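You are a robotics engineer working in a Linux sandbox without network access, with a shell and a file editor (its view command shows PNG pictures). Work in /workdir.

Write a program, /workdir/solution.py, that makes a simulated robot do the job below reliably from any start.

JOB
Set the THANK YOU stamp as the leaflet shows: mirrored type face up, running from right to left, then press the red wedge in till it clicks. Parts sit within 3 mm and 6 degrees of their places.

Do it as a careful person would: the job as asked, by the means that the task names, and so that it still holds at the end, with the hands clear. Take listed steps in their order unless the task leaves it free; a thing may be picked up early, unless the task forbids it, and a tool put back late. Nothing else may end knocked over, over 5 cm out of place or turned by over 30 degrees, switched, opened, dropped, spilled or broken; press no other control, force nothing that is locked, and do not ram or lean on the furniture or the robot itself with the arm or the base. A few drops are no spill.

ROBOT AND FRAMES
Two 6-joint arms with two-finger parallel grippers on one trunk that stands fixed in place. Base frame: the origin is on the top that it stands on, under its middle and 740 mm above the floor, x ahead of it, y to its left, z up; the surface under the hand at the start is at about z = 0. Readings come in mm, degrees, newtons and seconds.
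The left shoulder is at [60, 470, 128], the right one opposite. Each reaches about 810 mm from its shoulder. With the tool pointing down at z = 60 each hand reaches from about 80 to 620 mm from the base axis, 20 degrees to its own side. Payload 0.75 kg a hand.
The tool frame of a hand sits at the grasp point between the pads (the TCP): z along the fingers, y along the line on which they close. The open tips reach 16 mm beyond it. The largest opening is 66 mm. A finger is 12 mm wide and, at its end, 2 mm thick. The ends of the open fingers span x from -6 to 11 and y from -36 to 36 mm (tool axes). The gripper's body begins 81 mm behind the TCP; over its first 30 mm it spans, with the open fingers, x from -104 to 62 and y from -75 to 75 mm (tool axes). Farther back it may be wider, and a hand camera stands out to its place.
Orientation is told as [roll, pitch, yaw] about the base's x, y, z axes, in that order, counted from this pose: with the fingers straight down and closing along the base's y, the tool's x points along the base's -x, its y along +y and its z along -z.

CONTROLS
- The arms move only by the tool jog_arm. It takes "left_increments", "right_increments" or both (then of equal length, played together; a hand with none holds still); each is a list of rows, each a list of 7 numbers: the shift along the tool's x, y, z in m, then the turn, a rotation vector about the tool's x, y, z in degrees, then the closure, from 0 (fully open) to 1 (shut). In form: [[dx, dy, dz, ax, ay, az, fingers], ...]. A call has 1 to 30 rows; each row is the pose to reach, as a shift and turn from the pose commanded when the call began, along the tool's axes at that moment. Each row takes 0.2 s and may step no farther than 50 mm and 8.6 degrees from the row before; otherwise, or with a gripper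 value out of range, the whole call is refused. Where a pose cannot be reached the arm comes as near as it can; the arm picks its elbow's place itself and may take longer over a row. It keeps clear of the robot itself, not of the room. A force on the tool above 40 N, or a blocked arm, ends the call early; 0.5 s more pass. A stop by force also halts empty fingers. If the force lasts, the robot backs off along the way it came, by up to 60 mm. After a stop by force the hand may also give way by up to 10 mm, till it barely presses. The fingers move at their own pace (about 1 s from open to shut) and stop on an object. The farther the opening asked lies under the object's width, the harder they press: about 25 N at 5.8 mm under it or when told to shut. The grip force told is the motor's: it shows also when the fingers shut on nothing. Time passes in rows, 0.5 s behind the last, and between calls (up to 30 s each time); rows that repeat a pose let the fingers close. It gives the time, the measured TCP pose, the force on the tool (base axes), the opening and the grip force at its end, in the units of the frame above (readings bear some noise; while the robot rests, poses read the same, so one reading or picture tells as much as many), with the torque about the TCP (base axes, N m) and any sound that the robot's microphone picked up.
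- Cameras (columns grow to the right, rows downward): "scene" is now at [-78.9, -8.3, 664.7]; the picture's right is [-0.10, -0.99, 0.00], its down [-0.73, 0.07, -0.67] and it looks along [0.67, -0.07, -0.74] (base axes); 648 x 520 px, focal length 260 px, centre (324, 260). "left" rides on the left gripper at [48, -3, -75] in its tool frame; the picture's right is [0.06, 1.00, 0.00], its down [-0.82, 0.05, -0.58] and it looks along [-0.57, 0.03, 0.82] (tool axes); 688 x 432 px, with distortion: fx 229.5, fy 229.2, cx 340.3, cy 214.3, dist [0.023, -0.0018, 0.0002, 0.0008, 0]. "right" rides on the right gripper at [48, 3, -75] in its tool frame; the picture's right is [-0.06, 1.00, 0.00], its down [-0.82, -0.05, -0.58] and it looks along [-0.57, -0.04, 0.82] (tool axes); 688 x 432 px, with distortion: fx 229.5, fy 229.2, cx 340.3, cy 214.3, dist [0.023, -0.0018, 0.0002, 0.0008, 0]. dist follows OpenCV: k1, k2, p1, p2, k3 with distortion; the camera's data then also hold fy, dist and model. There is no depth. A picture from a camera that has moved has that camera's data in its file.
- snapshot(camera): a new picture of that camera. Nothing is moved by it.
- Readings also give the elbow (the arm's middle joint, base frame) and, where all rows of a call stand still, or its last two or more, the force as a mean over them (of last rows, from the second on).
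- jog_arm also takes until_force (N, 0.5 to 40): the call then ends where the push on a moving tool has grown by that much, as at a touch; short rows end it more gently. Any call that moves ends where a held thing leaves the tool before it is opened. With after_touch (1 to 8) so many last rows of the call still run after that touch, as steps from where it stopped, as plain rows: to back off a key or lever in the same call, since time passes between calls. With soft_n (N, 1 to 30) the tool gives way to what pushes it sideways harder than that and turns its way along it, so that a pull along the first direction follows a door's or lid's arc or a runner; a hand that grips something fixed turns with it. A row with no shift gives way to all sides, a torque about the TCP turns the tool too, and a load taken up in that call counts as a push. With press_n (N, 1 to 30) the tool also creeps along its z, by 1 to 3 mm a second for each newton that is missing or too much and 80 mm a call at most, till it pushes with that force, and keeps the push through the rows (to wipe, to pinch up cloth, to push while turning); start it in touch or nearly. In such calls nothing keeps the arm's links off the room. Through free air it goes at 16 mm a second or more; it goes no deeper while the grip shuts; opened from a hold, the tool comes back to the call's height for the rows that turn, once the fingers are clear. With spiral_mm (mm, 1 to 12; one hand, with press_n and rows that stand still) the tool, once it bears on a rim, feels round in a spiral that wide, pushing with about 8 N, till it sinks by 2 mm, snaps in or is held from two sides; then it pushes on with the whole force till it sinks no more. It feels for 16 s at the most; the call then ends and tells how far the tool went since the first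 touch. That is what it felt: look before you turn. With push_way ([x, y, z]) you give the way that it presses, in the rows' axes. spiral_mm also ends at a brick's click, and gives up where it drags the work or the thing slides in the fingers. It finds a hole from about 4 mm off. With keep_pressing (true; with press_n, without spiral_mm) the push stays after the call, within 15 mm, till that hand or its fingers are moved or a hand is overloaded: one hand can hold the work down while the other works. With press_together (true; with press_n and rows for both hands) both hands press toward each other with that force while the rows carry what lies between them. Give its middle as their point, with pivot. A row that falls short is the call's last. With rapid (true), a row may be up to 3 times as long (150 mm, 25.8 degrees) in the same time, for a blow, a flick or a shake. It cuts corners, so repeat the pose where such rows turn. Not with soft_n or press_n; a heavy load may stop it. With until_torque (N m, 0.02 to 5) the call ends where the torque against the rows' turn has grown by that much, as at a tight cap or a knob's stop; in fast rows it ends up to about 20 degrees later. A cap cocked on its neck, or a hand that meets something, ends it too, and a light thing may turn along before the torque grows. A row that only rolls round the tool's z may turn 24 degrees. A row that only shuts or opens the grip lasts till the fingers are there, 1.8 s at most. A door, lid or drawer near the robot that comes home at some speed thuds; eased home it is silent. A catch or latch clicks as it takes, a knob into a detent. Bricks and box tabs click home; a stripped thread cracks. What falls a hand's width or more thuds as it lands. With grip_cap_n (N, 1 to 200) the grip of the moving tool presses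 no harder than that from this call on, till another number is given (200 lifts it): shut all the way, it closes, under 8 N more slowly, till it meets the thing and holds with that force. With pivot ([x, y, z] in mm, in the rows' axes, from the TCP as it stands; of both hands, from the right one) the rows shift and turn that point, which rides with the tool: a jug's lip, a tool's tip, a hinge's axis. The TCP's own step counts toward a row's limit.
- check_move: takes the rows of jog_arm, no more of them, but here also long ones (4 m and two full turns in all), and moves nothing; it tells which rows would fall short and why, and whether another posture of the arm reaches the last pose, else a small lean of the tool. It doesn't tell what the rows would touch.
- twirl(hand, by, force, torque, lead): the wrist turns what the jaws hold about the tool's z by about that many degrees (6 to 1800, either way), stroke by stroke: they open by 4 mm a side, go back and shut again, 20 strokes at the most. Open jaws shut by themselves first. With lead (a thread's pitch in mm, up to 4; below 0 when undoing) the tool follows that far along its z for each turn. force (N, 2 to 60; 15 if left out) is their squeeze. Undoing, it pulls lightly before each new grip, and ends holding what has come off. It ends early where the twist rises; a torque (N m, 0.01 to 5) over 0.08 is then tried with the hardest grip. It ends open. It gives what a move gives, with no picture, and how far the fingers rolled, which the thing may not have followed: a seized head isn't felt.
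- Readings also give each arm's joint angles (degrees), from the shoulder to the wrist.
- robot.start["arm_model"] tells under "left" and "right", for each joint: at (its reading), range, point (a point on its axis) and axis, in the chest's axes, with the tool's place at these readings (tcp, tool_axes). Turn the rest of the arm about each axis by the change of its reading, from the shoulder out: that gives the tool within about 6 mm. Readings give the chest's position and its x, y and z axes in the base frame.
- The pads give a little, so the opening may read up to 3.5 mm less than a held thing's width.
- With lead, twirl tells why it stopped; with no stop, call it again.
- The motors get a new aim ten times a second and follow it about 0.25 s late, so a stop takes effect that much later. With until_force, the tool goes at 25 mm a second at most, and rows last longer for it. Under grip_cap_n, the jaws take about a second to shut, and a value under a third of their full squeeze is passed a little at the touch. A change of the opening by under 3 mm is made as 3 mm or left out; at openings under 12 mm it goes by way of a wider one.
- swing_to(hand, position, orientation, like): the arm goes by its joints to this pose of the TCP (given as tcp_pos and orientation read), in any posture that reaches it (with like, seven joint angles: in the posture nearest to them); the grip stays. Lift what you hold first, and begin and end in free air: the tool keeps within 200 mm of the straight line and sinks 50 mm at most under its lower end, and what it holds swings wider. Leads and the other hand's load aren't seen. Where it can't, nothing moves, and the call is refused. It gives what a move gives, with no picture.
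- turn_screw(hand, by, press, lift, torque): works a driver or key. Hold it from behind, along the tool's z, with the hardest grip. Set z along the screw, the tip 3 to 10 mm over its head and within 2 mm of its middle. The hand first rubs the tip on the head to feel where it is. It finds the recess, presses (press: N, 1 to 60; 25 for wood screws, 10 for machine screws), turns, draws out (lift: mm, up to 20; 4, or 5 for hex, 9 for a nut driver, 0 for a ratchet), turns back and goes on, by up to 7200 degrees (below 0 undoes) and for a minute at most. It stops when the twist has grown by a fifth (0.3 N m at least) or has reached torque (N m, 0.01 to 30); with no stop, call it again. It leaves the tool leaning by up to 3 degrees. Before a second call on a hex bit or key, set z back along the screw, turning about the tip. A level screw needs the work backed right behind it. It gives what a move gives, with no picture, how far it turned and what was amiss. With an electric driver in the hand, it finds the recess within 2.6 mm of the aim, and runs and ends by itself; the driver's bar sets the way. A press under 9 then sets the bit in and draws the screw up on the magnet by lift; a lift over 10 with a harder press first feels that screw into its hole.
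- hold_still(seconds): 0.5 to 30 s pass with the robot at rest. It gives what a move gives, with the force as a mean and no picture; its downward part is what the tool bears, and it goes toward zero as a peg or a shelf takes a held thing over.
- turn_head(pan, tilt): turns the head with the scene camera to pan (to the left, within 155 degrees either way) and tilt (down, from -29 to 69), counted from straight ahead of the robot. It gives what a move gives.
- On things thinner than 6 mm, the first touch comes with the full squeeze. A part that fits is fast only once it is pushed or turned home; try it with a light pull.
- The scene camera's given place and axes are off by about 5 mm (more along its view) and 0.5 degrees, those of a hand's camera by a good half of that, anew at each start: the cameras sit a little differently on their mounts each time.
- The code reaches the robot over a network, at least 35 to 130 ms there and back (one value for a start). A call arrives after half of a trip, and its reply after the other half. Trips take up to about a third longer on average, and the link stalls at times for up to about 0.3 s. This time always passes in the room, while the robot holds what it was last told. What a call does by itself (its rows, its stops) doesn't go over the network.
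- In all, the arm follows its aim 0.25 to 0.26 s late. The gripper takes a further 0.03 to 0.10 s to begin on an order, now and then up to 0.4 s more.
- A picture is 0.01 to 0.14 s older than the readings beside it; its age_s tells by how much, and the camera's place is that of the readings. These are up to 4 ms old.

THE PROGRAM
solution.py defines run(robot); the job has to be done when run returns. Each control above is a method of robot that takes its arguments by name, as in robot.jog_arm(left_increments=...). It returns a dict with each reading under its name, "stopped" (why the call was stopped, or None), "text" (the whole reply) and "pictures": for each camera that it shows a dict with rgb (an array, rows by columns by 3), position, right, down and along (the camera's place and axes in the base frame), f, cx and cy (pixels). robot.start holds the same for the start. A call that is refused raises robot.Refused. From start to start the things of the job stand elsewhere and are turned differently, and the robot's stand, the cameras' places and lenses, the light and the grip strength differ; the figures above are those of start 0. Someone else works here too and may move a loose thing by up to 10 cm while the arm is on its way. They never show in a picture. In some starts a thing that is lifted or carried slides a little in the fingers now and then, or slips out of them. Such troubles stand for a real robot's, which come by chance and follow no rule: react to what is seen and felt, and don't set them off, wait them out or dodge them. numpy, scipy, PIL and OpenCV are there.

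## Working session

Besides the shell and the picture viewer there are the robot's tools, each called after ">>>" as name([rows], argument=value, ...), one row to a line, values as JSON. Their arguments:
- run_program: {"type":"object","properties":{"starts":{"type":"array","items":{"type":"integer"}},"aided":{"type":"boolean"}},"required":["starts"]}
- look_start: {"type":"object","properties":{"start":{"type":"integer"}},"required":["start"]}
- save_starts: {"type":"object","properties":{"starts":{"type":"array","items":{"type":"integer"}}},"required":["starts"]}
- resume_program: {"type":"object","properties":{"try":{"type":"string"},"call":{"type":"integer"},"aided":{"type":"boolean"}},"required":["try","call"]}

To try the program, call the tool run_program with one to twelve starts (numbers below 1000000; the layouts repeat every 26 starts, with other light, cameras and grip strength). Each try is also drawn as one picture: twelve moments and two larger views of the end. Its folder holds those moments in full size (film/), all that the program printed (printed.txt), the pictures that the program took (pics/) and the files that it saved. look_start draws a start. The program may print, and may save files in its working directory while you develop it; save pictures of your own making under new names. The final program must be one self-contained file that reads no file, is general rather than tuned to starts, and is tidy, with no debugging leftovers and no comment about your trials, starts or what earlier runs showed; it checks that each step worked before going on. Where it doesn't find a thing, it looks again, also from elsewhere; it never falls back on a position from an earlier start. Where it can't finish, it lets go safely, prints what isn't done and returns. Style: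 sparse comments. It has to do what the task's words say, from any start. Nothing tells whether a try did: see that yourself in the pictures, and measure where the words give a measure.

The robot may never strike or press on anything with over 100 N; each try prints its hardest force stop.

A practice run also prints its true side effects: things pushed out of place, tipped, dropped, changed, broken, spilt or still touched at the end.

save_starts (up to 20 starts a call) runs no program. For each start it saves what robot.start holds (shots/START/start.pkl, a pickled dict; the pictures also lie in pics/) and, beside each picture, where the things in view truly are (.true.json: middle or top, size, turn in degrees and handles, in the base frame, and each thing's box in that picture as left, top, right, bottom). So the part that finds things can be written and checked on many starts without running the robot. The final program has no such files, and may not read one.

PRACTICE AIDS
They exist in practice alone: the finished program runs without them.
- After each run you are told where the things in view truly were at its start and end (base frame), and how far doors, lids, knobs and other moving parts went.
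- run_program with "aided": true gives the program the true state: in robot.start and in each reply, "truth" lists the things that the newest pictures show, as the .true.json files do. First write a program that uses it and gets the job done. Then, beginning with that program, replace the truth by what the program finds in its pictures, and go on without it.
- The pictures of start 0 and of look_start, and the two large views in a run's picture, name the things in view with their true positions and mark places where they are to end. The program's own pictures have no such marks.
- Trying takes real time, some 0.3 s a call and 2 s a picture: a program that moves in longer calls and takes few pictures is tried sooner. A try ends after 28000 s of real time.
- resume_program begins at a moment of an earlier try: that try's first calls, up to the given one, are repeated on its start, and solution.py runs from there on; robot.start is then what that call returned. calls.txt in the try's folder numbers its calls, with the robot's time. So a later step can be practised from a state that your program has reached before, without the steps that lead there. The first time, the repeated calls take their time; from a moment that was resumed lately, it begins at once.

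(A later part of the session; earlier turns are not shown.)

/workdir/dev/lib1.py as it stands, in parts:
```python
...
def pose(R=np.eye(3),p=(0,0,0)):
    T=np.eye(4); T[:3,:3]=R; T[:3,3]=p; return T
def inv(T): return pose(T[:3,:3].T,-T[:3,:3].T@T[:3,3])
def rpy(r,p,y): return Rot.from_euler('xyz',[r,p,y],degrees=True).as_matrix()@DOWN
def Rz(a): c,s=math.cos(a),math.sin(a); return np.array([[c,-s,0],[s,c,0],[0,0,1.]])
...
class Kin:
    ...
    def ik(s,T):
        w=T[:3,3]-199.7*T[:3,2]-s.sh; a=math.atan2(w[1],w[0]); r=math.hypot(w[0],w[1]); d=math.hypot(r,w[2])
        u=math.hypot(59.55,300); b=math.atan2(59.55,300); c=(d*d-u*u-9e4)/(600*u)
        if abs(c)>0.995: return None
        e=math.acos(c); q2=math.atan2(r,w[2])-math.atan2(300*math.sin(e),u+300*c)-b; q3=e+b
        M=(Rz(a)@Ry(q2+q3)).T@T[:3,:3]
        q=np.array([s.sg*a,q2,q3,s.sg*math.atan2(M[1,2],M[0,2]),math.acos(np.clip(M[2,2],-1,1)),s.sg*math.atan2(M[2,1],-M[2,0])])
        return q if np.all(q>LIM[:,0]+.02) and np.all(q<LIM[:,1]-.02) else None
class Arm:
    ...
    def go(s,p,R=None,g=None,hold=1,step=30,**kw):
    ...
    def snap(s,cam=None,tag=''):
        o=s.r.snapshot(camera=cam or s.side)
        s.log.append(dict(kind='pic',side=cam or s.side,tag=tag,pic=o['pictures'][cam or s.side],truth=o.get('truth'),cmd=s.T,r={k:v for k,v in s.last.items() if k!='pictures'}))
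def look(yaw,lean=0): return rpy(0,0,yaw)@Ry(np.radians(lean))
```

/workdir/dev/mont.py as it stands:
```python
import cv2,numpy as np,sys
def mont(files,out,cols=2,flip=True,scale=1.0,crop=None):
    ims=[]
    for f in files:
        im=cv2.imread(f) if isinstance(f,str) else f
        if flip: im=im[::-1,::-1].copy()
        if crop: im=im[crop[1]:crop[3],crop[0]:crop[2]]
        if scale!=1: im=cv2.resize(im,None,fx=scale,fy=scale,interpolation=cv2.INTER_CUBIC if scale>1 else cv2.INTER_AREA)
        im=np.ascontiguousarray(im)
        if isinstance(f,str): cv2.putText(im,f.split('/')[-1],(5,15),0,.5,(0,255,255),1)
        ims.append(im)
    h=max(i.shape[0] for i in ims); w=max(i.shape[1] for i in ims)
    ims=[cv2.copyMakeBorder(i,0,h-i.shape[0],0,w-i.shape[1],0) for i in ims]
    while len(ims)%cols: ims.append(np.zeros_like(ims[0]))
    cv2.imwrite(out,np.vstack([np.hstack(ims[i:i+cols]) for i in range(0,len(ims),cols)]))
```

```bash
cd /workdir; python3 -c "
import sys,glob; sys.path.insert(0,'dev')
from mont import *
from lib1 import *
np.set_printoptions(precision=2,suppress=True,linewidth=170)
f=sorted(glob.glob('runs/005_start0/pics/*left.png'))[1:]
mont(f,'dev/a.png')
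log=pickle.load(open('runs/005_start0/log.pkl','rb'))
k=Kin('left'); on=False
for e in log:
    if e['kind']=='mark': print(e); on=True
    if e['kind']=='move' and on:
        r=e['r']; T=pose(rpy(*r['left_orientation']),r['left_tcp_pos'])
        print(e['cmd'][:3,3].round(1),(T[:3,3]-e['cmd'][:3,3]).round(1),np.degrees(k.ik(T)-k.ik(e['cmd'])),r['left_wrist_force'])
"
```

```text
{'kind': 'mark', 'name': 'steps'}
[282.  40.  90.] [0.3 2.4 3.2] [-0.14 -0.5   0.2  -0.05  0.39 -0.23] [-5.6, 8.0, -0.5]
[284.  40.  90.] [-1.4  2.2  2.7] [ 0.07 -0.53  0.36 -0.1   0.35 -0.01] [-4.6, 7.2, -0.7]
[286.  40.  90.] [-1.5  1.1  2.4] [ 0.13 -0.49  0.34 -0.09  0.1   0.06] [-4.4, 8.4, -1.4]
[288.  40.  90.] [-0.9  1.4  2.7] [ 0.03 -0.56  0.41 -0.04  0.02 -0.06] [-4.5, 8.7, -0.9]
[290.  40.  90.] [-1.2  1.   2.7] [ 0.09 -0.52  0.34 -0.04  0.04 -0.  ] [-4.8, 8.9, -1.7]
[288.  40.  90.] [1.  1.  2.7] [-0.14 -0.31 -0.01 -0.04  0.19 -0.23] [-1.3, 4.1, 0.3]
[286.  40.  90.] [2.2 0.7 2.3] [-0.25 -0.13 -0.24 -0.04  0.23 -0.34] [0.8, -2.2, 1.5]
[284.  40.  90.] [ 2.5 -0.4  2.4] [-0.21 -0.01 -0.46 -0.09  0.2  -0.38] [2.2, -4.5, 1.6]
[282.  40.  90.] [ 1.8 -0.4  0.9] [-0.15  0.25 -0.6  -0.05  0.43 -0.24] [2.6, -5.6, 1.9]
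[280.  40.  90.] [ 2.2 -0.6 -0.4] [-0.18  0.39 -0.57 -0.05  0.27 -0.27] [3.1, -5.4, 1.3]
[278.  40.  90.] [ 2.1 -0.6 -1.7] [-0.17  0.6  -0.67 -0.05  0.38 -0.16] [4.0, -7.5, 1.6]
[276.  40.  90.] [ 2.3 -0.2 -3.8] [-0.21  0.81 -0.6  -0.05  0.33 -0.3 ] [4.4, -8.4, 0.3]
[274.  40.  90.] [ 2.4 -0.3 -4.2] [-0.22  0.86 -0.6  -0.05  0.27 -0.31] [4.6, -8.3, 0.4]
[272.  40.  90.] [ 2.7  0.4 -6.2] [-0.27  1.09 -0.57 -0.09  0.34 -0.35] [5.0, -10.4, 0.5]
[270.  40.  90.] [ 2.2  0.  -6.9] [-0.22  1.24 -0.69 -0.04  0.43 -0.3 ] [4.7, -10.9, -0.2]
[272.  40.  90.] [-0.2  0.  -7.1] [ 0.02  0.98 -0.22  0.    0.14 -0.08] [4.1, -9.8, -0.2]
[274.  40.  90.] [-1.2  0.7 -7.1] [ 0.09  0.77  0.13  0.   -0.   -0.01] [2.0, -3.2, -2.7]
[276.  40.  90.] [-1.9  1.5 -6.5] [ 0.14  0.6   0.3  -0.05  0.09  0.16] [-0.8, 2.1, -4.6]
[278.  40.  90.] [-2.1  1.9 -6. ] [ 0.12  0.42  0.5  -0.   -0.02  0.13] [-1.2, 2.7, -3.8]
[280.  40.  90.] [-2.5  1.1 -3.5] [ 0.24  0.2   0.36 -0.1   0.06  0.27] [-2.1, 5.2, -3.3]
[280.  42.  90.] [-0.6 -0.1 -3.2] [ 0.09  0.5  -0.2  -0.05  0.24  0.1 ] [1.8, -5.1, -0.6]
[280.  44.  90.] [-0.4 -0.9 -4.8] [ 0.09  0.84 -0.45 -0.01  0.27  0.1 ] [4.3, -10.2, -0.3]
[280.  46.  90.] [-0.6 -1.1 -7. ] [ 0.13  1.13 -0.49 -0.01  0.25  0.14] [5.0, -11.2, -0.5]
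[280.  48.  90.] [-0.8 -1.3 -7.4] [ 0.18  1.23 -0.57 -0.06  0.32  0.2 ] [5.4, -9.9, 0.1]
[280.  50.  90.] [-1.  -1.5 -6.3] [ 0.22  1.19 -0.7  -0.06  0.5   0.24] [5.9, -10.3, 0.1]
[280.  48.  90.] [-1.   0.6 -6.2] [ 0.1   0.82 -0.12 -0.06  0.28  0.12] [2.5, -5.3, -1.7]
[280.  46.  90.] [-0.9  2.2 -5.6] [-0.02  0.46  0.36 -0.01  0.08 -0.01] [-1.6, 2.3, -4.1]
[280.  44.  90.] [-0.4  3.1 -3.7] [-0.12  0.08  0.6  -0.01 -0.01 -0.12] [-2.1, 4.9, -2.5]
[280.  42.  90.] [0.8 2.5 0.2] [-0.2  -0.32  0.48 -0.05 -0.08 -0.19] [-3.9, 7.9, -0.8]
[280.  40.  90.] [0.5 3.2 1.8] [-0.21 -0.71  0.82 -0.04 -0.24 -0.3 ] [-3.9, 9.2, -0.7]
[280.  38.  90.] [0.5 2.4 2.4] [-0.16 -0.6   0.52 -0.04 -0.06 -0.15] [-5.6, 8.4, -1.0]
[280.  36.  90.] [0.3 2.  2.2] [-0.12 -0.54  0.46 -0.05 -0.06 -0.11] [-3.2, 9.2, -1.5]
[280.  34.  90.] [0.2 2.3 3. ] [-0.13 -0.64  0.48 -0.05  0.02 -0.11] [-5.3, 8.9, -1.6]
[280.  32.  90.] [0.2 2.5 2.9] [-0.13 -0.67  0.56 -0.05 -0.02 -0.12] [-4.7, 7.9, -1.9]
[280.  30.  90.] [0.8 2.2 2.2] [-0.18 -0.53  0.46 -0.05 -0.07 -0.17] [-4.9, 9.3, -1.9]
[280.  32.  90.] [0.8 0.1 2.2] [-0.07 -0.15 -0.18 -0.05  0.2  -0.06] [-1.7, 3.8, -0.4]
[280.  34.  90.] [ 0.3 -1.3  0.8] [ 0.06  0.29 -0.64 -0.05  0.44  0.07] [2.1, -6.0, 1.9]
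[280.  36.  90.] [-0.4 -1.2 -2.7] [ 0.11  0.63 -0.53 -0.    0.34  0.11] [4.1, -7.5, 1.5]
[280.  38.  90.] [ 0.  -1.1 -5.2] [ 0.08  1.   -0.65 -0.05  0.41  0.09] [4.6, -10.1, -0.8]
[280.  40.  90.] [ 0.  -0.6 -7.2] [ 0.04  1.11 -0.43 -0.01  0.21  0.04] [6.0, -11.3, 0.0]
[280.  40.  92.] [-0.1 -0.4 -7.7] [ 0.05  0.99 -0.14 -0.05 -0.1   0.07] [3.6, -9.2, -1.4]
[280.  40.  94.] [-0.5  0.4 -9. ] [ 0.05  1.04  0.05 -0.05 -0.11  0.07] [3.1, -6.3, -2.4]
[280.  40.  96.] [ -1.1   1.9 -10.4] [ 0.04  1.09  0.24 -0.06  0.1   0.06] [0.6, -1.2, -5.1]
[280.  40.  98.] [ -1.6   2.4 -11.8] [ 0.05  1.12  0.48 -0.01 -0.03  0.06] [0.0, -0.8, -4.8]
[280.  40. 100.] [ -0.8   1.5 -11.5] [-0.01  1.26  0.17  0.03  0.04 -0.01] [-0.1, -0.9, -4.1]
[280.  40.  98.] [-0.8  1.4 -9.1] [ 0.03  1.13 -0.09 -0.06  0.38  0.05] [3.8, -4.1, -2.3]
[280.  40.  96.] [-0.6  0.4 -6.7] [ 0.05  0.99 -0.33 -0.01  0.45  0.05] [2.9, -5.7, -2.3]
[280.  40.  94.] [ 0.  -0.3 -4.6] [ 0.04  0.82 -0.45 -0.05  0.4   0.05] [3.0, -4.6, -1.0]
[280.  40.  92.] [ 0.5 -1.3 -3. ] [ 0.02  0.74 -0.65 -0.    0.35  0.02] [3.3, -8.5, 1.6]
[280.  40.  90.] [ 0.3 -0.9 -2.7] [ 0.02  0.64 -0.53 -0.    0.34  0.02] [3.6, -8.1, 0.8]
[280.  40.  88.] [ 0.5 -1.4 -1.1] [ 0.02  0.51 -0.63 -0.    0.35  0.02] [3.4, -6.6, 1.4]
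[280.  40.  86.] [ 0.1 -0.9 -1.3] [ 0.04  0.39 -0.4  -0.    0.23  0.04] [3.2, -7.5, 1.3]
[280.  40.  84.] [ 0.2 -1.2  0.3] [ 0.06  0.27 -0.52 -0.05  0.33  0.07] [3.3, -6.1, 1.5]
[280.  40.  82.] [ 0.8 -1.7  2.3] [ 0.03  0.15 -0.71 -0.05  0.42  0.04] [2.0, -3.7, 1.5]
[280.  40.  80.] [ 1.  -1.8  2.7] [-0.01  0.1  -0.7   0.    0.38 -0.01] [1.5, -3.3, 2.8]
[280.  40.  82.] [ 0.9 -1.7  0.6] [-0.    0.19 -0.44  0.    0.02 -0.  ] [0.7, -1.7, 0.1]
[280.  40.  84.] [ 0.1 -0.3 -1.4] [-0.01  0.23 -0.11  0.05  0.01 -0.02] [0.9, -0.1, -1.4]
[280.  40.  86.] [-0.5  0.7 -3.4] [ 0.02  0.33  0.13 -0.   -0.01  0.02] [-1.0, 1.5, -1.8]
[280.  40.  88.] [-0.7  1.4 -5. ] [ 0.    0.42  0.28 -0.01 -0.04  0.  ] [-1.2, 1.8, -2.0]
[280.  40.  90.] [-1.   1.6 -6.3] [ 0.    0.52  0.38  0.04 -0.1  -0.  ] [-1.3, 3.2, -3.3]
{'kind': 'mark', 'name': 'dither'}
[284.1  33.1  76.2] [-1.6  2.3  1.8] [ 0.05 -0.5   0.5  -0.    0.23  0.05] [-4.4, 7.6, -0.6]
[284.1  33.1  76.2] [ 1.1  1.3 -0.1] [-0.18 -0.12  0.24  0.   -0.11 -0.08] [0.2, -0.1, 0.1]
[265.5  49.4 102.4] [ 2.6 -0.3 -6.9] [-0.27  0.78  0.1   0.   -0.65 -0.27] [5.1, -10.1, -1.7]
[265.5  49.4 102.4] [-0.6  0.4 -5.9] [ 0.1   0.67  0.09 -0.13 -0.04 -0.07] [3.3, -7.3, -0.5]
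[283.2  46.9  91.3] [-1.6  2.1  1.8] [ 0.11 -0.58  0.6  -0.14  0.02  0.14] [-4.5, 7.7, -0.3]
[283.2  46.9  91.3] [0.1 0.5 0.4] [-0.02 -0.04 -0.01 -0.05  0.14 -0.01] [0.6, -0.9, 0.3]
[293.1  49.5  75.1] [ 2.4 -0.7  7.9] [-0.25 -0.78 -0.27  0.09  0.07 -0.07] [0.4, -0.8, 2.9]
[293.1  49.5  75.1] [ 1.5 -0.2  0.9] [-0.16 -0.03 -0.13  0.01 -0.06 -0.16] [0.4, -2.0, 0.8]
[290.7  26.   96.9] [0.7 1.7 2.5] [-0.18 -0.59  0.52  0.05 -0.24 -0.39] [-5.3, 8.9, -2.3]
[290.7  26.   96.9] [-0.   0.5  1.1] [ 0.01 -0.18  0.09 -0.09  0.05 -0.17] [-4.5, 7.0, -1.0]
[270.3  50.9  91.2] [ 1.4  0.5 -6.2] [-0.14  0.96 -0.32 -0.1   0.21 -0.41] [5.5, -9.7, -0.6]
[270.3  50.9  91.2] [ 0.1  0.7 -5. ] [-0.07  0.71 -0.16  0.04  0.25 -0.28] [2.9, -4.1, -1.9]
[274.   37.7  75.8] [-0.8  3.8  3.4] [-0.12 -0.78  0.63 -0.    0.37 -0.32] [-4.1, 8.1, 0.5]
[274.   37.7  75.8] [-0.4  0.5  2. ] [ 0.01 -0.39  0.27 -0.   -0.1  -0.19] [-1.7, 2.3, 0.3]
[268.7  45.1  94.4] [ 2.4 -2.1 -7.7] [-0.14  1.3  -0.6   0.   -0.25 -0.34] [5.1, -9.4, -1.9]
[268.7  45.1  94.4] [-0.1 -0.  -7.4] [ 0.07  1.03 -0.22 -0.13  0.13  0.11] [3.2, -7.0, -2.1]
```

View /workdir/dev/a.png

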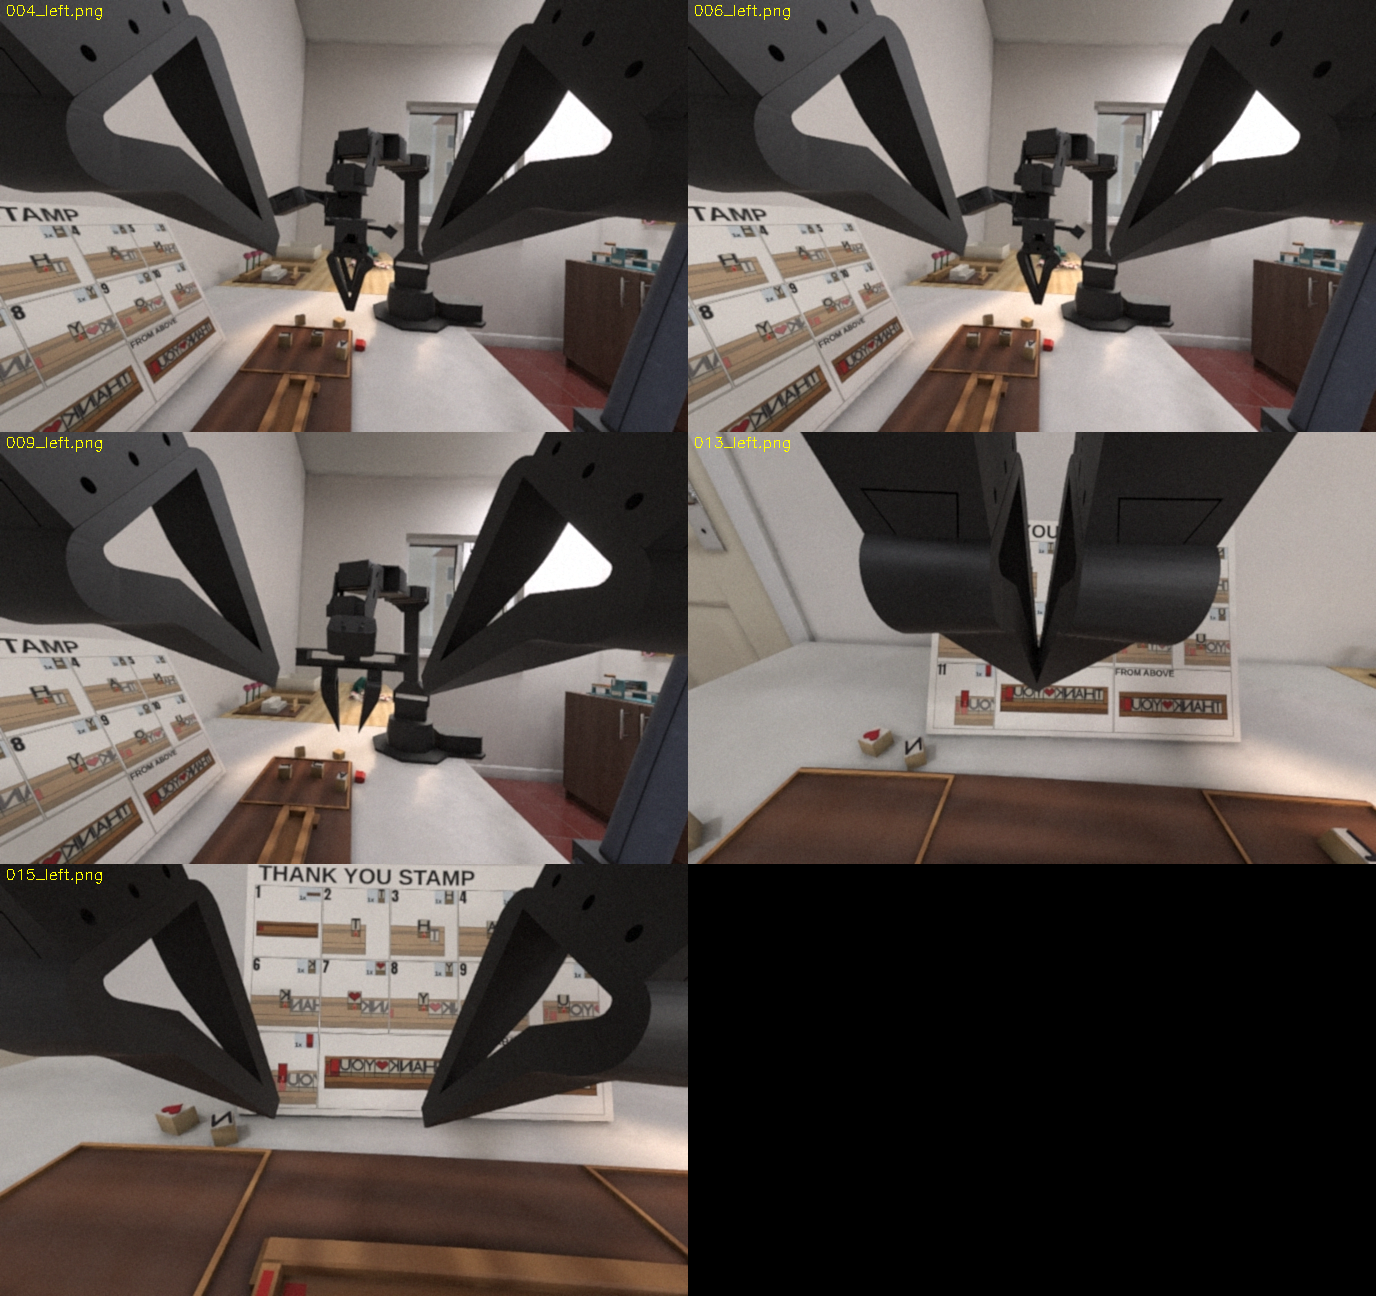

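```bash
cd /workdir; cat > dev/cam.py <<'E'
import numpy as np, cv2
from lib1 import *
def campose(p):
    U,_,V=np.linalg.svd(np.array([p['right'],p['down'],p['along']]).T); return pose(U@V,p['position'])
def proj(p,Xc):
    x=Xc[...,0]/Xc[...,2]; y=Xc[...,1]/Xc[...,2]
    if 'dist' in p:
        k1,k2,p1,p2,k3=p['dist']; r=x*x+y*y; f=1+r*(k1+r*(k2+r*k3))
        x,y=x*f+2*p1*x*y+p2*(r+2*x*x),y*f+p1*(r+2*y*y)+2*p2*x*y
    return np.stack([p['f']*x+p['cx'],p.get('fy',p['f'])*y+p['cy']],-1)
def tf(T,X): return X@T[:3,:3].T+T[:3,3]
def rectify(p,C,O,U,V,nu,nv,s):
    a,b=np.meshgrid(np.arange(nu)*s,np.arange(nv)*s)
    X=np.array(O)+a[...,None]*np.array(U)+b[...,None]*np.array(V)
    uv=proj(p,tf(inv(C),X)).astype(np.float32)
    return cv2.remap(p['rgb'],uv[...,0],uv[...,1],cv2.INTER_CUBIC)
E
python3 -c "
import sys,glob; sys.path.insert(0,'dev')
from cam import *
log=pickle.load(open('runs/005_start0/log.pkl','rb'))
pics=[e for e in log if e['kind']=='pic']
out=[]
for e,U in [(pics[1],0),(pics[2],1)]:
    p=e['pic']; r=e['r']; T=pose(rpy(*r['right_orientation']),r['right_tcp_pos']); C=inv(T)@campose(p)
    im=rectify(p,C,[-130,0,-230] if U==0 else [0,-130,-230],[1,0,0] if U==0 else [0,1,0],[0,0,1],780,810,1/3)
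    im=(255*(im/255.)**.5).astype(np.uint8)
    for k in range(0,270,10):
        c=(255,0,0) if (k-130)%50==0 else (0,255,0)
        cv2.line(im,(k*3,0),(k*3,15),c); 
        c=(255,0,0) if (k-230)%50==0 else (0,255,0)
        cv2.line(im,(0,k*3),(15,k*3),c)
    cv2.drawMarker(im,(390,690),(255,0,0))
    out.append(im[:,:,::-1])
cv2.imwrite('dev/a.png',np.hstack(out))
"
```

```text
(no output)
```

View /workdir/dev/a.png

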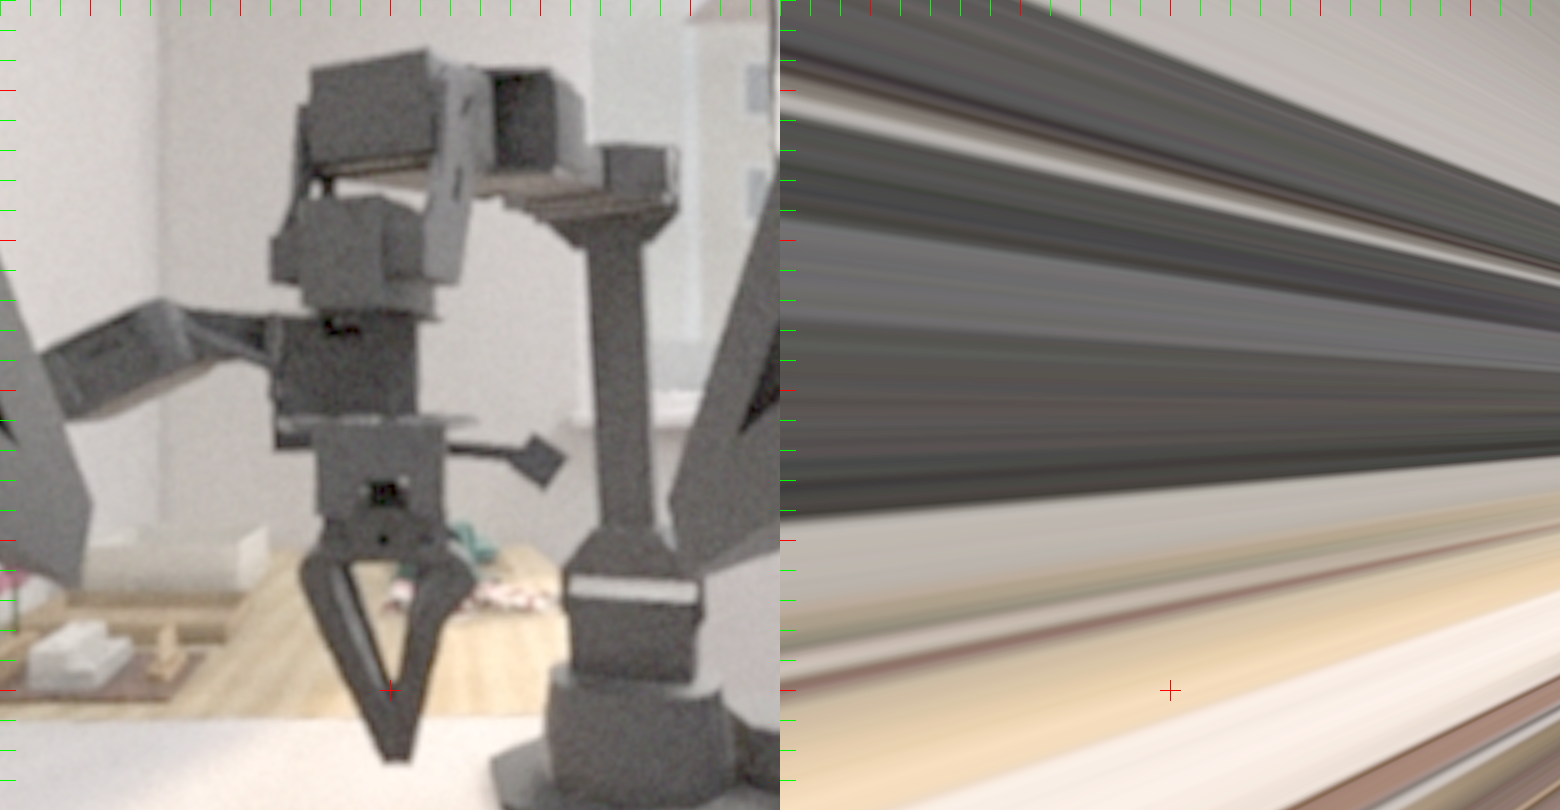

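```bash
cd /workdir; python3 -c "
import sys,glob; sys.path.insert(0,'dev')
from cam import *
np.set_printoptions(precision=1,suppress=True,linewidth=170)
st=pickle.load(open('shots/1/start.pkl','rb'))
p=st['pictures']['scene']; C=campose(p)
def ray(uv):
    d=C[:3,:3]@[(uv[0]-p['cx'])/p['f'],(uv[1]-p['cy'])/p['f'],1]; return d
def hit(uv,z): d=ray(uv); return C[:3,3]+d*(z-C[2,3])/d[2]
for uv,z in [((150+255/4,30+685/4),0),((150+905/4,30+620/4),0),((150+940/4,30+42/4),265),((150+63/4,30+108/4),265)]: print(hit(uv,z))
log=pickle.load(open('runs/004_start0/log.pkl','rb'))
for o in log[:3]:
    print(o['taken'],[ (t['name'],t['box']) for t in o['truth']['things']][:4] if isinstance(o['truth'],dict) else o['truth'][:3])
"
```

```text
[348.3 213.    0. ]
[ 333.5 -217.     0. ]
[ 488.  -223.1  265. ]
[504.7 208.8 265. ]
 [{'name': 'letter t block', 'centre': [264.0, 289.0, 12.0], 'size': [15.0, 24.0, 25.0], 'yaw': 19.0, 'tilt': 0, 'foot_top_z': [0.0, 25.0]}, {'name': 'letter h block', 'centre': [351.0, -359.0, 16.0], 'size': [20.0, 24.0, 25.0], 'yaw': -151.0, 'tilt': 24, 'foot_top_z': [0.0, 32.0]}, {'name': 'letter a block', 'centre': [242.0, -234.0, 20.0], 'size': [18.0, 24.0, 25.0], 'yaw': -10.0, 'tilt': 0, 'foot_top_z': [8.0, 33.0]}]
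 [{'name': 'letter t block', 'centre': [264.0, 289.0, 12.0], 'size': [15.0, 24.0, 25.0], 'yaw': 19.0, 'tilt': 0, 'foot_top_z': [0.0, 25.0]}, {'name': 'letter h block', 'centre': [351.0, -359.0, 16.0], 'size': [20.0, 24.0, 25.0], 'yaw': -151.0, 'tilt': 24, 'foot_top_z': [0.0, 32.0]}, {'name': 'letter a block', 'centre': [242.0, -234.0, 20.0], 'size': [18.0, 24.0, 25.0], 'yaw': -10.0, 'tilt': 0, 'foot_top_z': [8.0, 33.0]}]
 [{'name': 'letter t block', 'centre': [264.0, 289.0, 12.0], 'size': [15.0, 24.0, 25.0], 'yaw': 19.0, 'tilt': 0, 'foot_top_z': [0.0, 25.0]}, {'name': 'letter h block', 'centre': [351.0, -359.0, 16.0], 'size': [20.0, 24.0, 25.0], 'yaw': -151.0, 'tilt': 24, 'foot_top_z': [0.0, 32.0]}, {'name': 'letter a block', 'centre': [242.0, -234.0, 20.0], 'size': [18.0, 24.0, 25.0], 'yaw': -10.0, 'tilt': 0, 'foot_top_z': [8.0, 33.0]}]
```

```bash
cd /workdir; cat dev/lib1.py > solution.py; cat >> solution.py <<'E'
def run(robot):
    log=[]; t0=time.time()
    tr=robot.start['truth']; tr=tr['things'] if isinstance(tr,dict) else tr
    tr={t['name']:t for t in tr}
    h=tr['stamp holder']; hy=h['yaw']+90; H=pose(Rz(np.radians(hy)),[*h['centre'][:2],0])
    def at(x,y,z): return (H@[x,y,z,1])[:3]
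    L=Arm(robot,'left',log); R=Arm(robot,'right',log)
    for A,s in ((L,1),(R,-1)):
        A.go([230,s*400,260],look(-s*20))
    L.snap('scene',tag='scene')
    rng=np.random.default_rng(1)
    for A,s in ((L,1),(R,-1)):
        for g in (0,0.45,1.0):
            A.go([230,s*400,260],g=g,hold=5 if g else 0); A.snap(tag='fingers')
        for x,y,yaw in ((170,240,0),(70,240,0),(-20,220,0)):
            if A.go(at(x,s*y,150),look(yaw+hy),g=0.6): A.snap(tag='survey')
        for n,t in tr.items():
            if ('block' in n or 'wedge' in n) and s*(t['centre'][1]-h['centre'][1])>0:
                az=math.degrees(math.atan2(t['centre'][1]-s*470,t['centre'][0]-60))
                yaw=t['yaw']
                while yaw-az>90: yaw-=180
                while yaw-az<-90: yaw+=180
                c=np.array(t['centre'],float); c[2]=t['foot_top_z'][1]+42
                c[:2]+=rng.normal(0,3,2)
                if np.hypot(c[0]-60,c[1]-s*470)<170: c[2]+=40
                if A.go(c,look(yaw),g=0.4): A.snap(tag='near '+n)
        for y,z,yaw,lean in ((80,100,-90,0),(70,70,-90,0),(0,70,-90,-8),(-60,70,-90,-20),(0,75,90,0),(60,70,90,0),(60,110,0,0),(20,100,-40,15)):
            if A.go(at(0,s*y,z),look(s*yaw+hy,lean),g=0.63): A.snap(tag='holder')
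        A.go([230,s*400,260],look(-s*20))
    print('t',time.time()-t0)
    pickle.dump(dict(log=log,truth=tr,start=robot.start),open('log.pkl','wb'))
E
```

```text
(no output)
```

>>> run_program(starts=[1,4,14,20], aided=true)

```text
start 1: the program ran to its end; ended at 104 s after 85 calls; force stops 0; side effects: none; picture: runs/006_start1/film.png
truly, at the start (base frame, mm): letter t block middle [241.0, 272.0, 16.0], turned 165.0 degrees; letter h block middle [190.0, -310.0, 20.0], turned 19.0 degrees; letter a block middle [217.0, -196.0, 20.0], turned -180.0 degrees; letter n block middle [207.0, 163.0, 20.0], turned 32.0 degrees; letter k block middle [241.0, -370.0, 12.0], turned -107.0 degrees; heart block middle [282.0, 242.0, 12.0], turned -65.0 degrees; letter y block middle [291.0, 122.0, 12.0], turned 162.0 degrees; letter o block middle [155.0, 299.0, 12.0], turned -82.0 degrees; letter u block middle [142.0, -254.0, 20.0], turned 125.0 degrees; locking wedge middle [102.0, -262.0, 15.0], turned 144.0 degrees; leaflet middle [426.0, -9.0, 133.0], turned -92.0 degrees; stamp holder middle [152.0, -43.0, 19.0], turned -90.0 degrees; type board middle [167.0, -43.0, 8.0], turned -90.0 degrees; letter e block middle [127.0, 170.0, 20.0], turned -95.0 degrees; letter l block middle [207.0, -256.0, 20.0], turned -87.0 degrees
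truly, at the end (base frame, mm): letter t block middle [241.0, 272.0, 16.0], turned 165.0 degrees; letter h block middle [190.0, -310.0, 20.0], turned 19.0 degrees; letter a block middle [217.0, -196.0, 20.0], turned -180.0 degrees; letter n block middle [207.0, 163.0, 20.0], turned 32.0 degrees; letter k block middle [241.0, -370.0, 12.0], turned -107.0 degrees; heart block middle [282.0, 242.0, 12.0], turned -65.0 degrees; letter y block middle [291.0, 122.0, 12.0], turned 162.0 degrees; letter o block middle [155.0, 299.0, 12.0], turned -82.0 degrees; letter u block middle [142.0, -254.0, 20.0], turned 125.0 degrees; locking wedge middle [102.0, -262.0, 15.0], turned 144.0 degrees; letter l block middle [207.0, -256.0, 20.0], turned -87.0 degrees; letter e block middle [127.0, 170.0, 20.0], turned -95.0 degrees; stamp holder middle [152.0, -43.0, 19.0], turned -90.0 degrees; type board middle [167.0, -43.0, 8.0], turned -90.0 degrees
t 143.46524381637573

start 4: the program ran to its end; ended at 109 s after 85 calls; force stops 0; side effects: none; picture: runs/006_start4/film.png
truly, at the start (base frame, mm): letter t block middle [232.0, 229.0, 20.0], turned -178.0 degrees; letter h block middle [190.0, -105.0, 20.0], turned 111.0 degrees; letter a block middle [150.0, -112.0, 20.0], turned -17.0 degrees; letter n block middle [174.0, 389.0, 12.0], turned 126.0 degrees; letter k block middle [215.0, -195.0, 20.0], turned -27.0 degrees; heart block middle [335.0, 214.0, 12.0], turned -61.0 degrees; letter y block middle [324.0, 312.0, 16.0], turned -49.0 degrees; letter o block middle [289.0, 400.0, 12.0], turned -120.0 degrees; letter u block middle [146.0, -209.0, 20.0], turned -134.0 degrees; locking wedge middle [199.0, -268.0, 7.0], turned -110.0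 degrees; leaflet middle [470.0, 2.0, 133.0], turned -90.0 degrees; letter l block middle [257.0, -156.0, 20.0], turned -87.0 degrees; stamp holder middle [202.0, 57.0, 19.0], turned -90.0 degrees; type board middle [217.0, 57.0, 8.0], turned -90.0 degrees; letter e block middle [177.0, 270.0, 20.0], turned -95.0 degrees
truly, at the end (base frame, mm): letter t block middle [232.0, 229.0, 20.0], turned -178.0 degrees; letter h block middle [190.0, -105.0, 20.0], turned 111.0 degrees; letter a block middle [150.0, -112.0, 20.0], turned -17.0 degrees; letter n block middle [174.0, 389.0, 12.0], turned 126.0 degrees; letter k block middle [215.0, -195.0, 20.0], turned -27.0 degrees; heart block middle [335.0, 214.0, 12.0], turned -61.0 degrees; letter y block middle [324.0, 312.0, 16.0], turned -49.0 degrees; letter o block middle [289.0, 400.0, 12.0], turned -120.0 degrees; letter u block middle [146.0, -209.0, 20.0], turned -134.0 degrees; locking wedge middle [199.0, -268.0, 7.0], turned -110.0 degrees; letter e block middle [177.0, 270.0, 20.0], turned -95.0 degrees; letter l block middle [257.0, -156.0, 20.0], turned -87.0 degrees; stamp holder middle [202.0, 57.0, 19.0], turned -90.0 degrees; type board middle [217.0, 57.0, 8.0], turned -90.0 degrees
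t 153.24659729003906

start 14: the program ran to its end; ended at 98 s after 85 calls; force stops 0; side effects: none; picture: runs/006_start14/film.png
truly, at the start (base frame, mm): letter t block middle [195.0, 180.0, 8.0], turned 17.0 degrees; letter h block middle [350.0, -322.0, 12.0], turned 92.0 degrees; letter a block middle [269.0, -321.0, 12.0], turned -60.0 degrees; letter n block middle [443.0, 292.0, 12.0], turned 141.0 degrees; letter k block middle [278.0, -247.0, 20.0], turned 31.0 degrees; heart block middle [447.0, 175.0, 12.0], turned 19.0 degrees; letter y block middle [267.0, 180.0, 20.0], turned -15.0 degrees; letter o block middle [444.0, 225.0, 12.0], turned 108.0 degrees; letter u block middle [403.0, -308.0, 12.0], turned 65.0 degrees; locking wedge middle [278.0, -172.0, 15.0], turned 22.0 degrees; stamp holder middle [302.0, 7.0, 19.0], turned -90.0 degrees; type board middle [317.0, 7.0, 8.0], turned -90.0 degrees; letter l block middle [357.0, -206.0, 20.0], turned -87.0 degrees; letter e block middle [277.0, 220.0, 20.0], turned -95.0 degrees; leaflet middle [580.0, -56.0, 133.0], turned -91.0 degrees
truly, at the end (base frame, mm): letter t block middle [195.0, 180.0, 8.0], turned 17.0 degrees; letter h block middle [350.0, -322.0, 12.0], turned 92.0 degrees; letter a block middle [269.0, -321.0, 12.0], turned -60.0 degrees; letter n block middle [443.0, 292.0, 12.0], turned 141.0 degrees; letter k block middle [278.0, -247.0, 20.0], turned 31.0 degrees; heart block middle [447.0, 175.0, 12.0], turned 19.0 degrees; letter y block middle [267.0, 180.0, 20.0], turned -15.0 degrees; letter o block middle [444.0, 225.0, 12.0], turned 108.0 degrees; letter u block middle [403.0, -308.0, 12.0], turned 65.0 degrees; locking wedge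 middle [278.0, -172.0, 15.0], turned 22.0 degrees; letter e block middle [277.0, 220.0, 20.0], turned -95.0 degrees; letter l block middle [357.0, -206.0, 20.0], turned -87.0 degrees
t 137.22966480255127

start 20: the program ran to its end; ended at 106 s after 83 calls; force stops 0; side effects: none; picture: runs/006_start20/film.png
truly, at the start (base frame, mm): letter t block middle [370.0, 218.0, 20.0], turned -52.0 degrees; letter h block middle [185.0, -205.0, 20.0], turned 157.0 degrees; letter a block middle [206.0, -269.0, 12.0], turned 151.0 degrees; letter n block middle [362.0, 404.0, 12.0], turned -58.0 degrees; letter k block middle [169.0, -185.0, 20.0], turned 118.0 degrees; heart block middle [239.0, 406.0, 12.0], turned -19.0 degrees; letter y block middle [359.0, 362.0, 12.0], turned 110.0 degrees; letter o block middle [298.0, 372.0, 16.0], turned -151.0 degrees; letter u block middle [366.0, -240.0, 12.0], turned 141.0 degrees; locking wedge middle [217.0, -209.0, 15.0], turned 144.0 degrees; stamp holder middle [252.0, 60.0, 19.0], turned -102.0 degrees; letter l block middle [262.0, -160.0, 20.0], turned -99.0 degrees; type board middle [267.0, 57.0, 8.0], turned -102.0 degrees; letter e block middle [272.0, 274.0, 20.0], turned -107.0 degrees; leaflet middle [530.0, 48.0, 133.0], turned -89.0 degrees
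truly, at the end (base frame, mm): letter t block middle [370.0, 218.0, 20.0], turned -52.0 degrees; letter h block middle [185.0, -205.0, 20.0], turned 157.0 degrees; letter a block middle [206.0, -269.0, 12.0], turned 151.0 degrees; letter n block middle [362.0, 404.0, 12.0], turned -58.0 degrees; letter k block middle [169.0, -185.0, 20.0], turned 118.0 degrees; heart block middle [239.0, 406.0, 12.0], turned -19.0 degrees; letter y block middle [359.0, 362.0, 12.0], turned 110.0 degrees; letter o block middle [298.0, 372.0, 16.0], turned -151.0 degrees; letter u block middle [366.0, -240.0, 12.0], turned 141.0 degrees; locking wedge middle [217.0, -209.0, 15.0], turned 144.0 degrees; letter e block middle [272.0, 274.0, 20.0], turned -107.0 degrees; letter l block middle [262.0, -160.0, 20.0], turned -99.0 degrees; stamp holder middle [252.0, 60.0, 19.0], turned -102.0 degrees; type board middle [267.0, 57.0, 8.0], turned -102.0 degrees
unreach right [247.84176618  40.43704799 100.        ]
t 143.17262196540833
```

```bash
ls /workdir/runs
```

```text
003_start3
004_start0
005_start0
006_start1
006_start14
006_start20
006_start4
```

```bash
cd /workdir; python3 -c "
import sys,glob; sys.path.insert(0,'dev')
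from mont import *
from cam import *
ims=[]
for s,side in ((4,'left'),(14,'right')):
  d=pickle.load(open(f'runs/006_start{s}/log.pkl','rb'))
  P=[e for e in d['log'] if e['kind']=='pic' and e['side']==side]
  print([e['tag'] for e in P])
  ims+=[e['pic']['rgb'][:,:,::-1] for e in P if e['tag'] in('survey',)]+[e['pic']['rgb'][:,:,::-1] for e in P if e['tag']=='holder'][1:7:2]
mont(ims,'dev/a.png',cols=3,scale=0.85)
"
```

```text
['fingers', 'fingers', 'fingers', 'survey', 'survey', 'survey', 'near letter t block', 'near letter n block', 'near heart block', 'near letter y block', 'near letter o block', 'near letter e block', 'holder', 'holder', 'holder', 'holder', 'holder', 'holder', 'holder', 'holder']
['fingers', 'fingers', 'fingers', 'survey', 'survey', 'survey', 'near letter h block', 'near letter a block', 'near letter k block', 'near letter u block', 'near locking wedge', 'near letter l block', 'holder', 'holder', 'holder', 'holder', 'holder', 'holder', 'holder', 'holder']
```

View /workdir/dev/a.png

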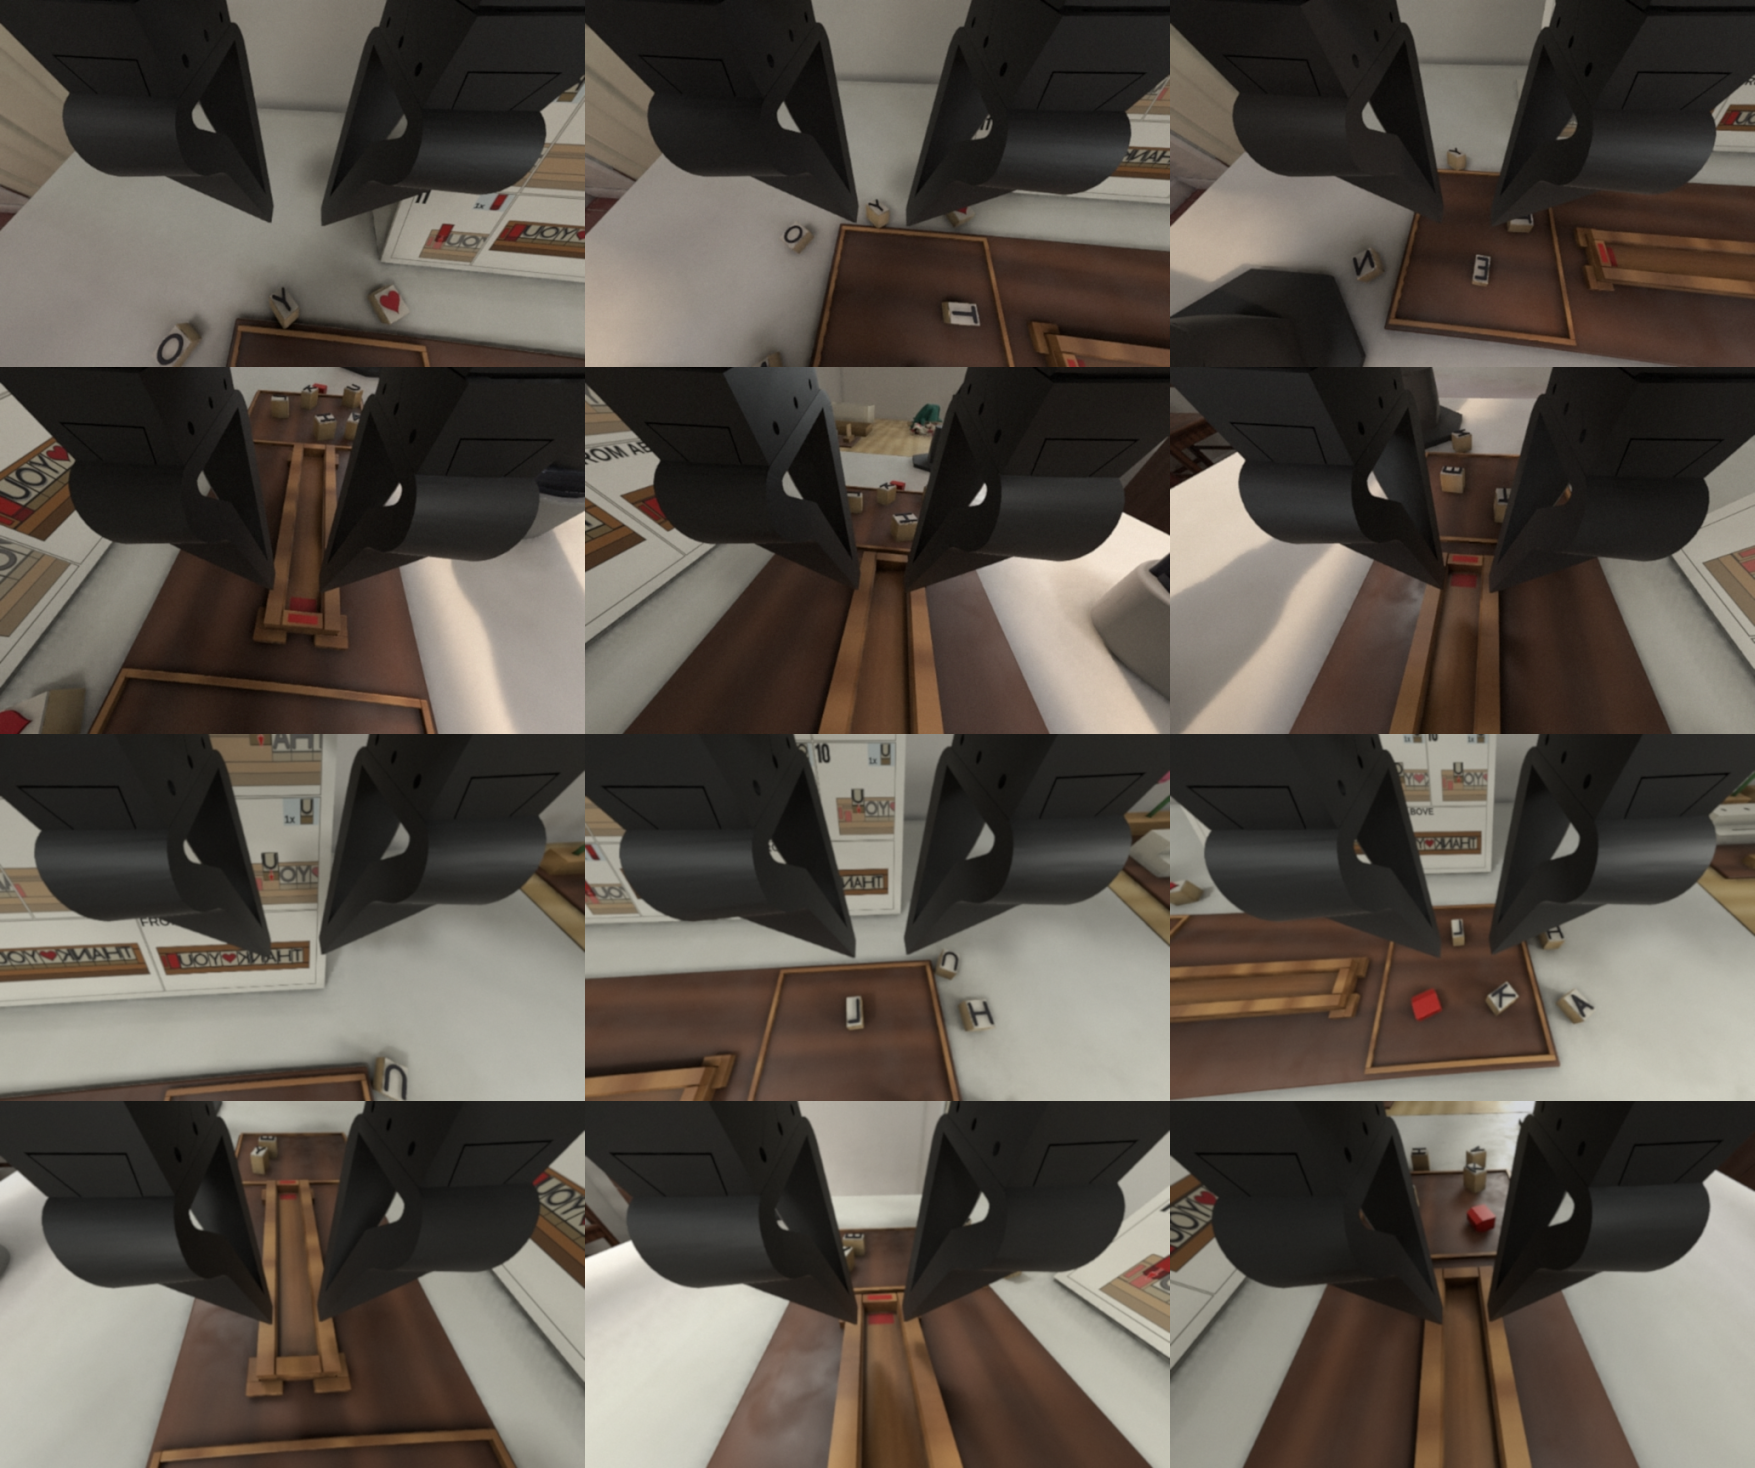

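```bash
cd /workdir; python3 -c "
import sys,glob; sys.path.insert(0,'dev')
from mont import *
from cam import *
d=pickle.load(open(f'runs/006_start20/log.pkl','rb'))
P=[e for e in d['log'] if e['kind']=='pic' and e['side']=='right' and e['tag']=='fingers']
ims=[]
for e in P:
    print(e['r']['right_gripper_width'])
    im=(255*(e['pic']['rgb'][:,:,::-1]/255.)**.6).astype(np.uint8)[150:]
    im=cv2.resize(im,None,fx=2,fy=2,interpolation=cv2.INTER_CUBIC)
    for x in range(0,688,50): cv2.line(im,(2*x,0),(2*x,10),(0,0,255)); cv2.putText(im,str(x),(2*x,22),0,.4,(0,0,255))
    for y in range(150,432,50): cv2.line(im,(0,2*(y-150)),(10,2*(y-150)),(0,0,255)); cv2.putText(im,str(y),(12,2*(y-150)),0,.4,(0,0,255))
    ims.append(im)
mont(ims,'dev/a.png',cols=1,flip=False)
"
```

```text
66.0
36.0
0.0
```

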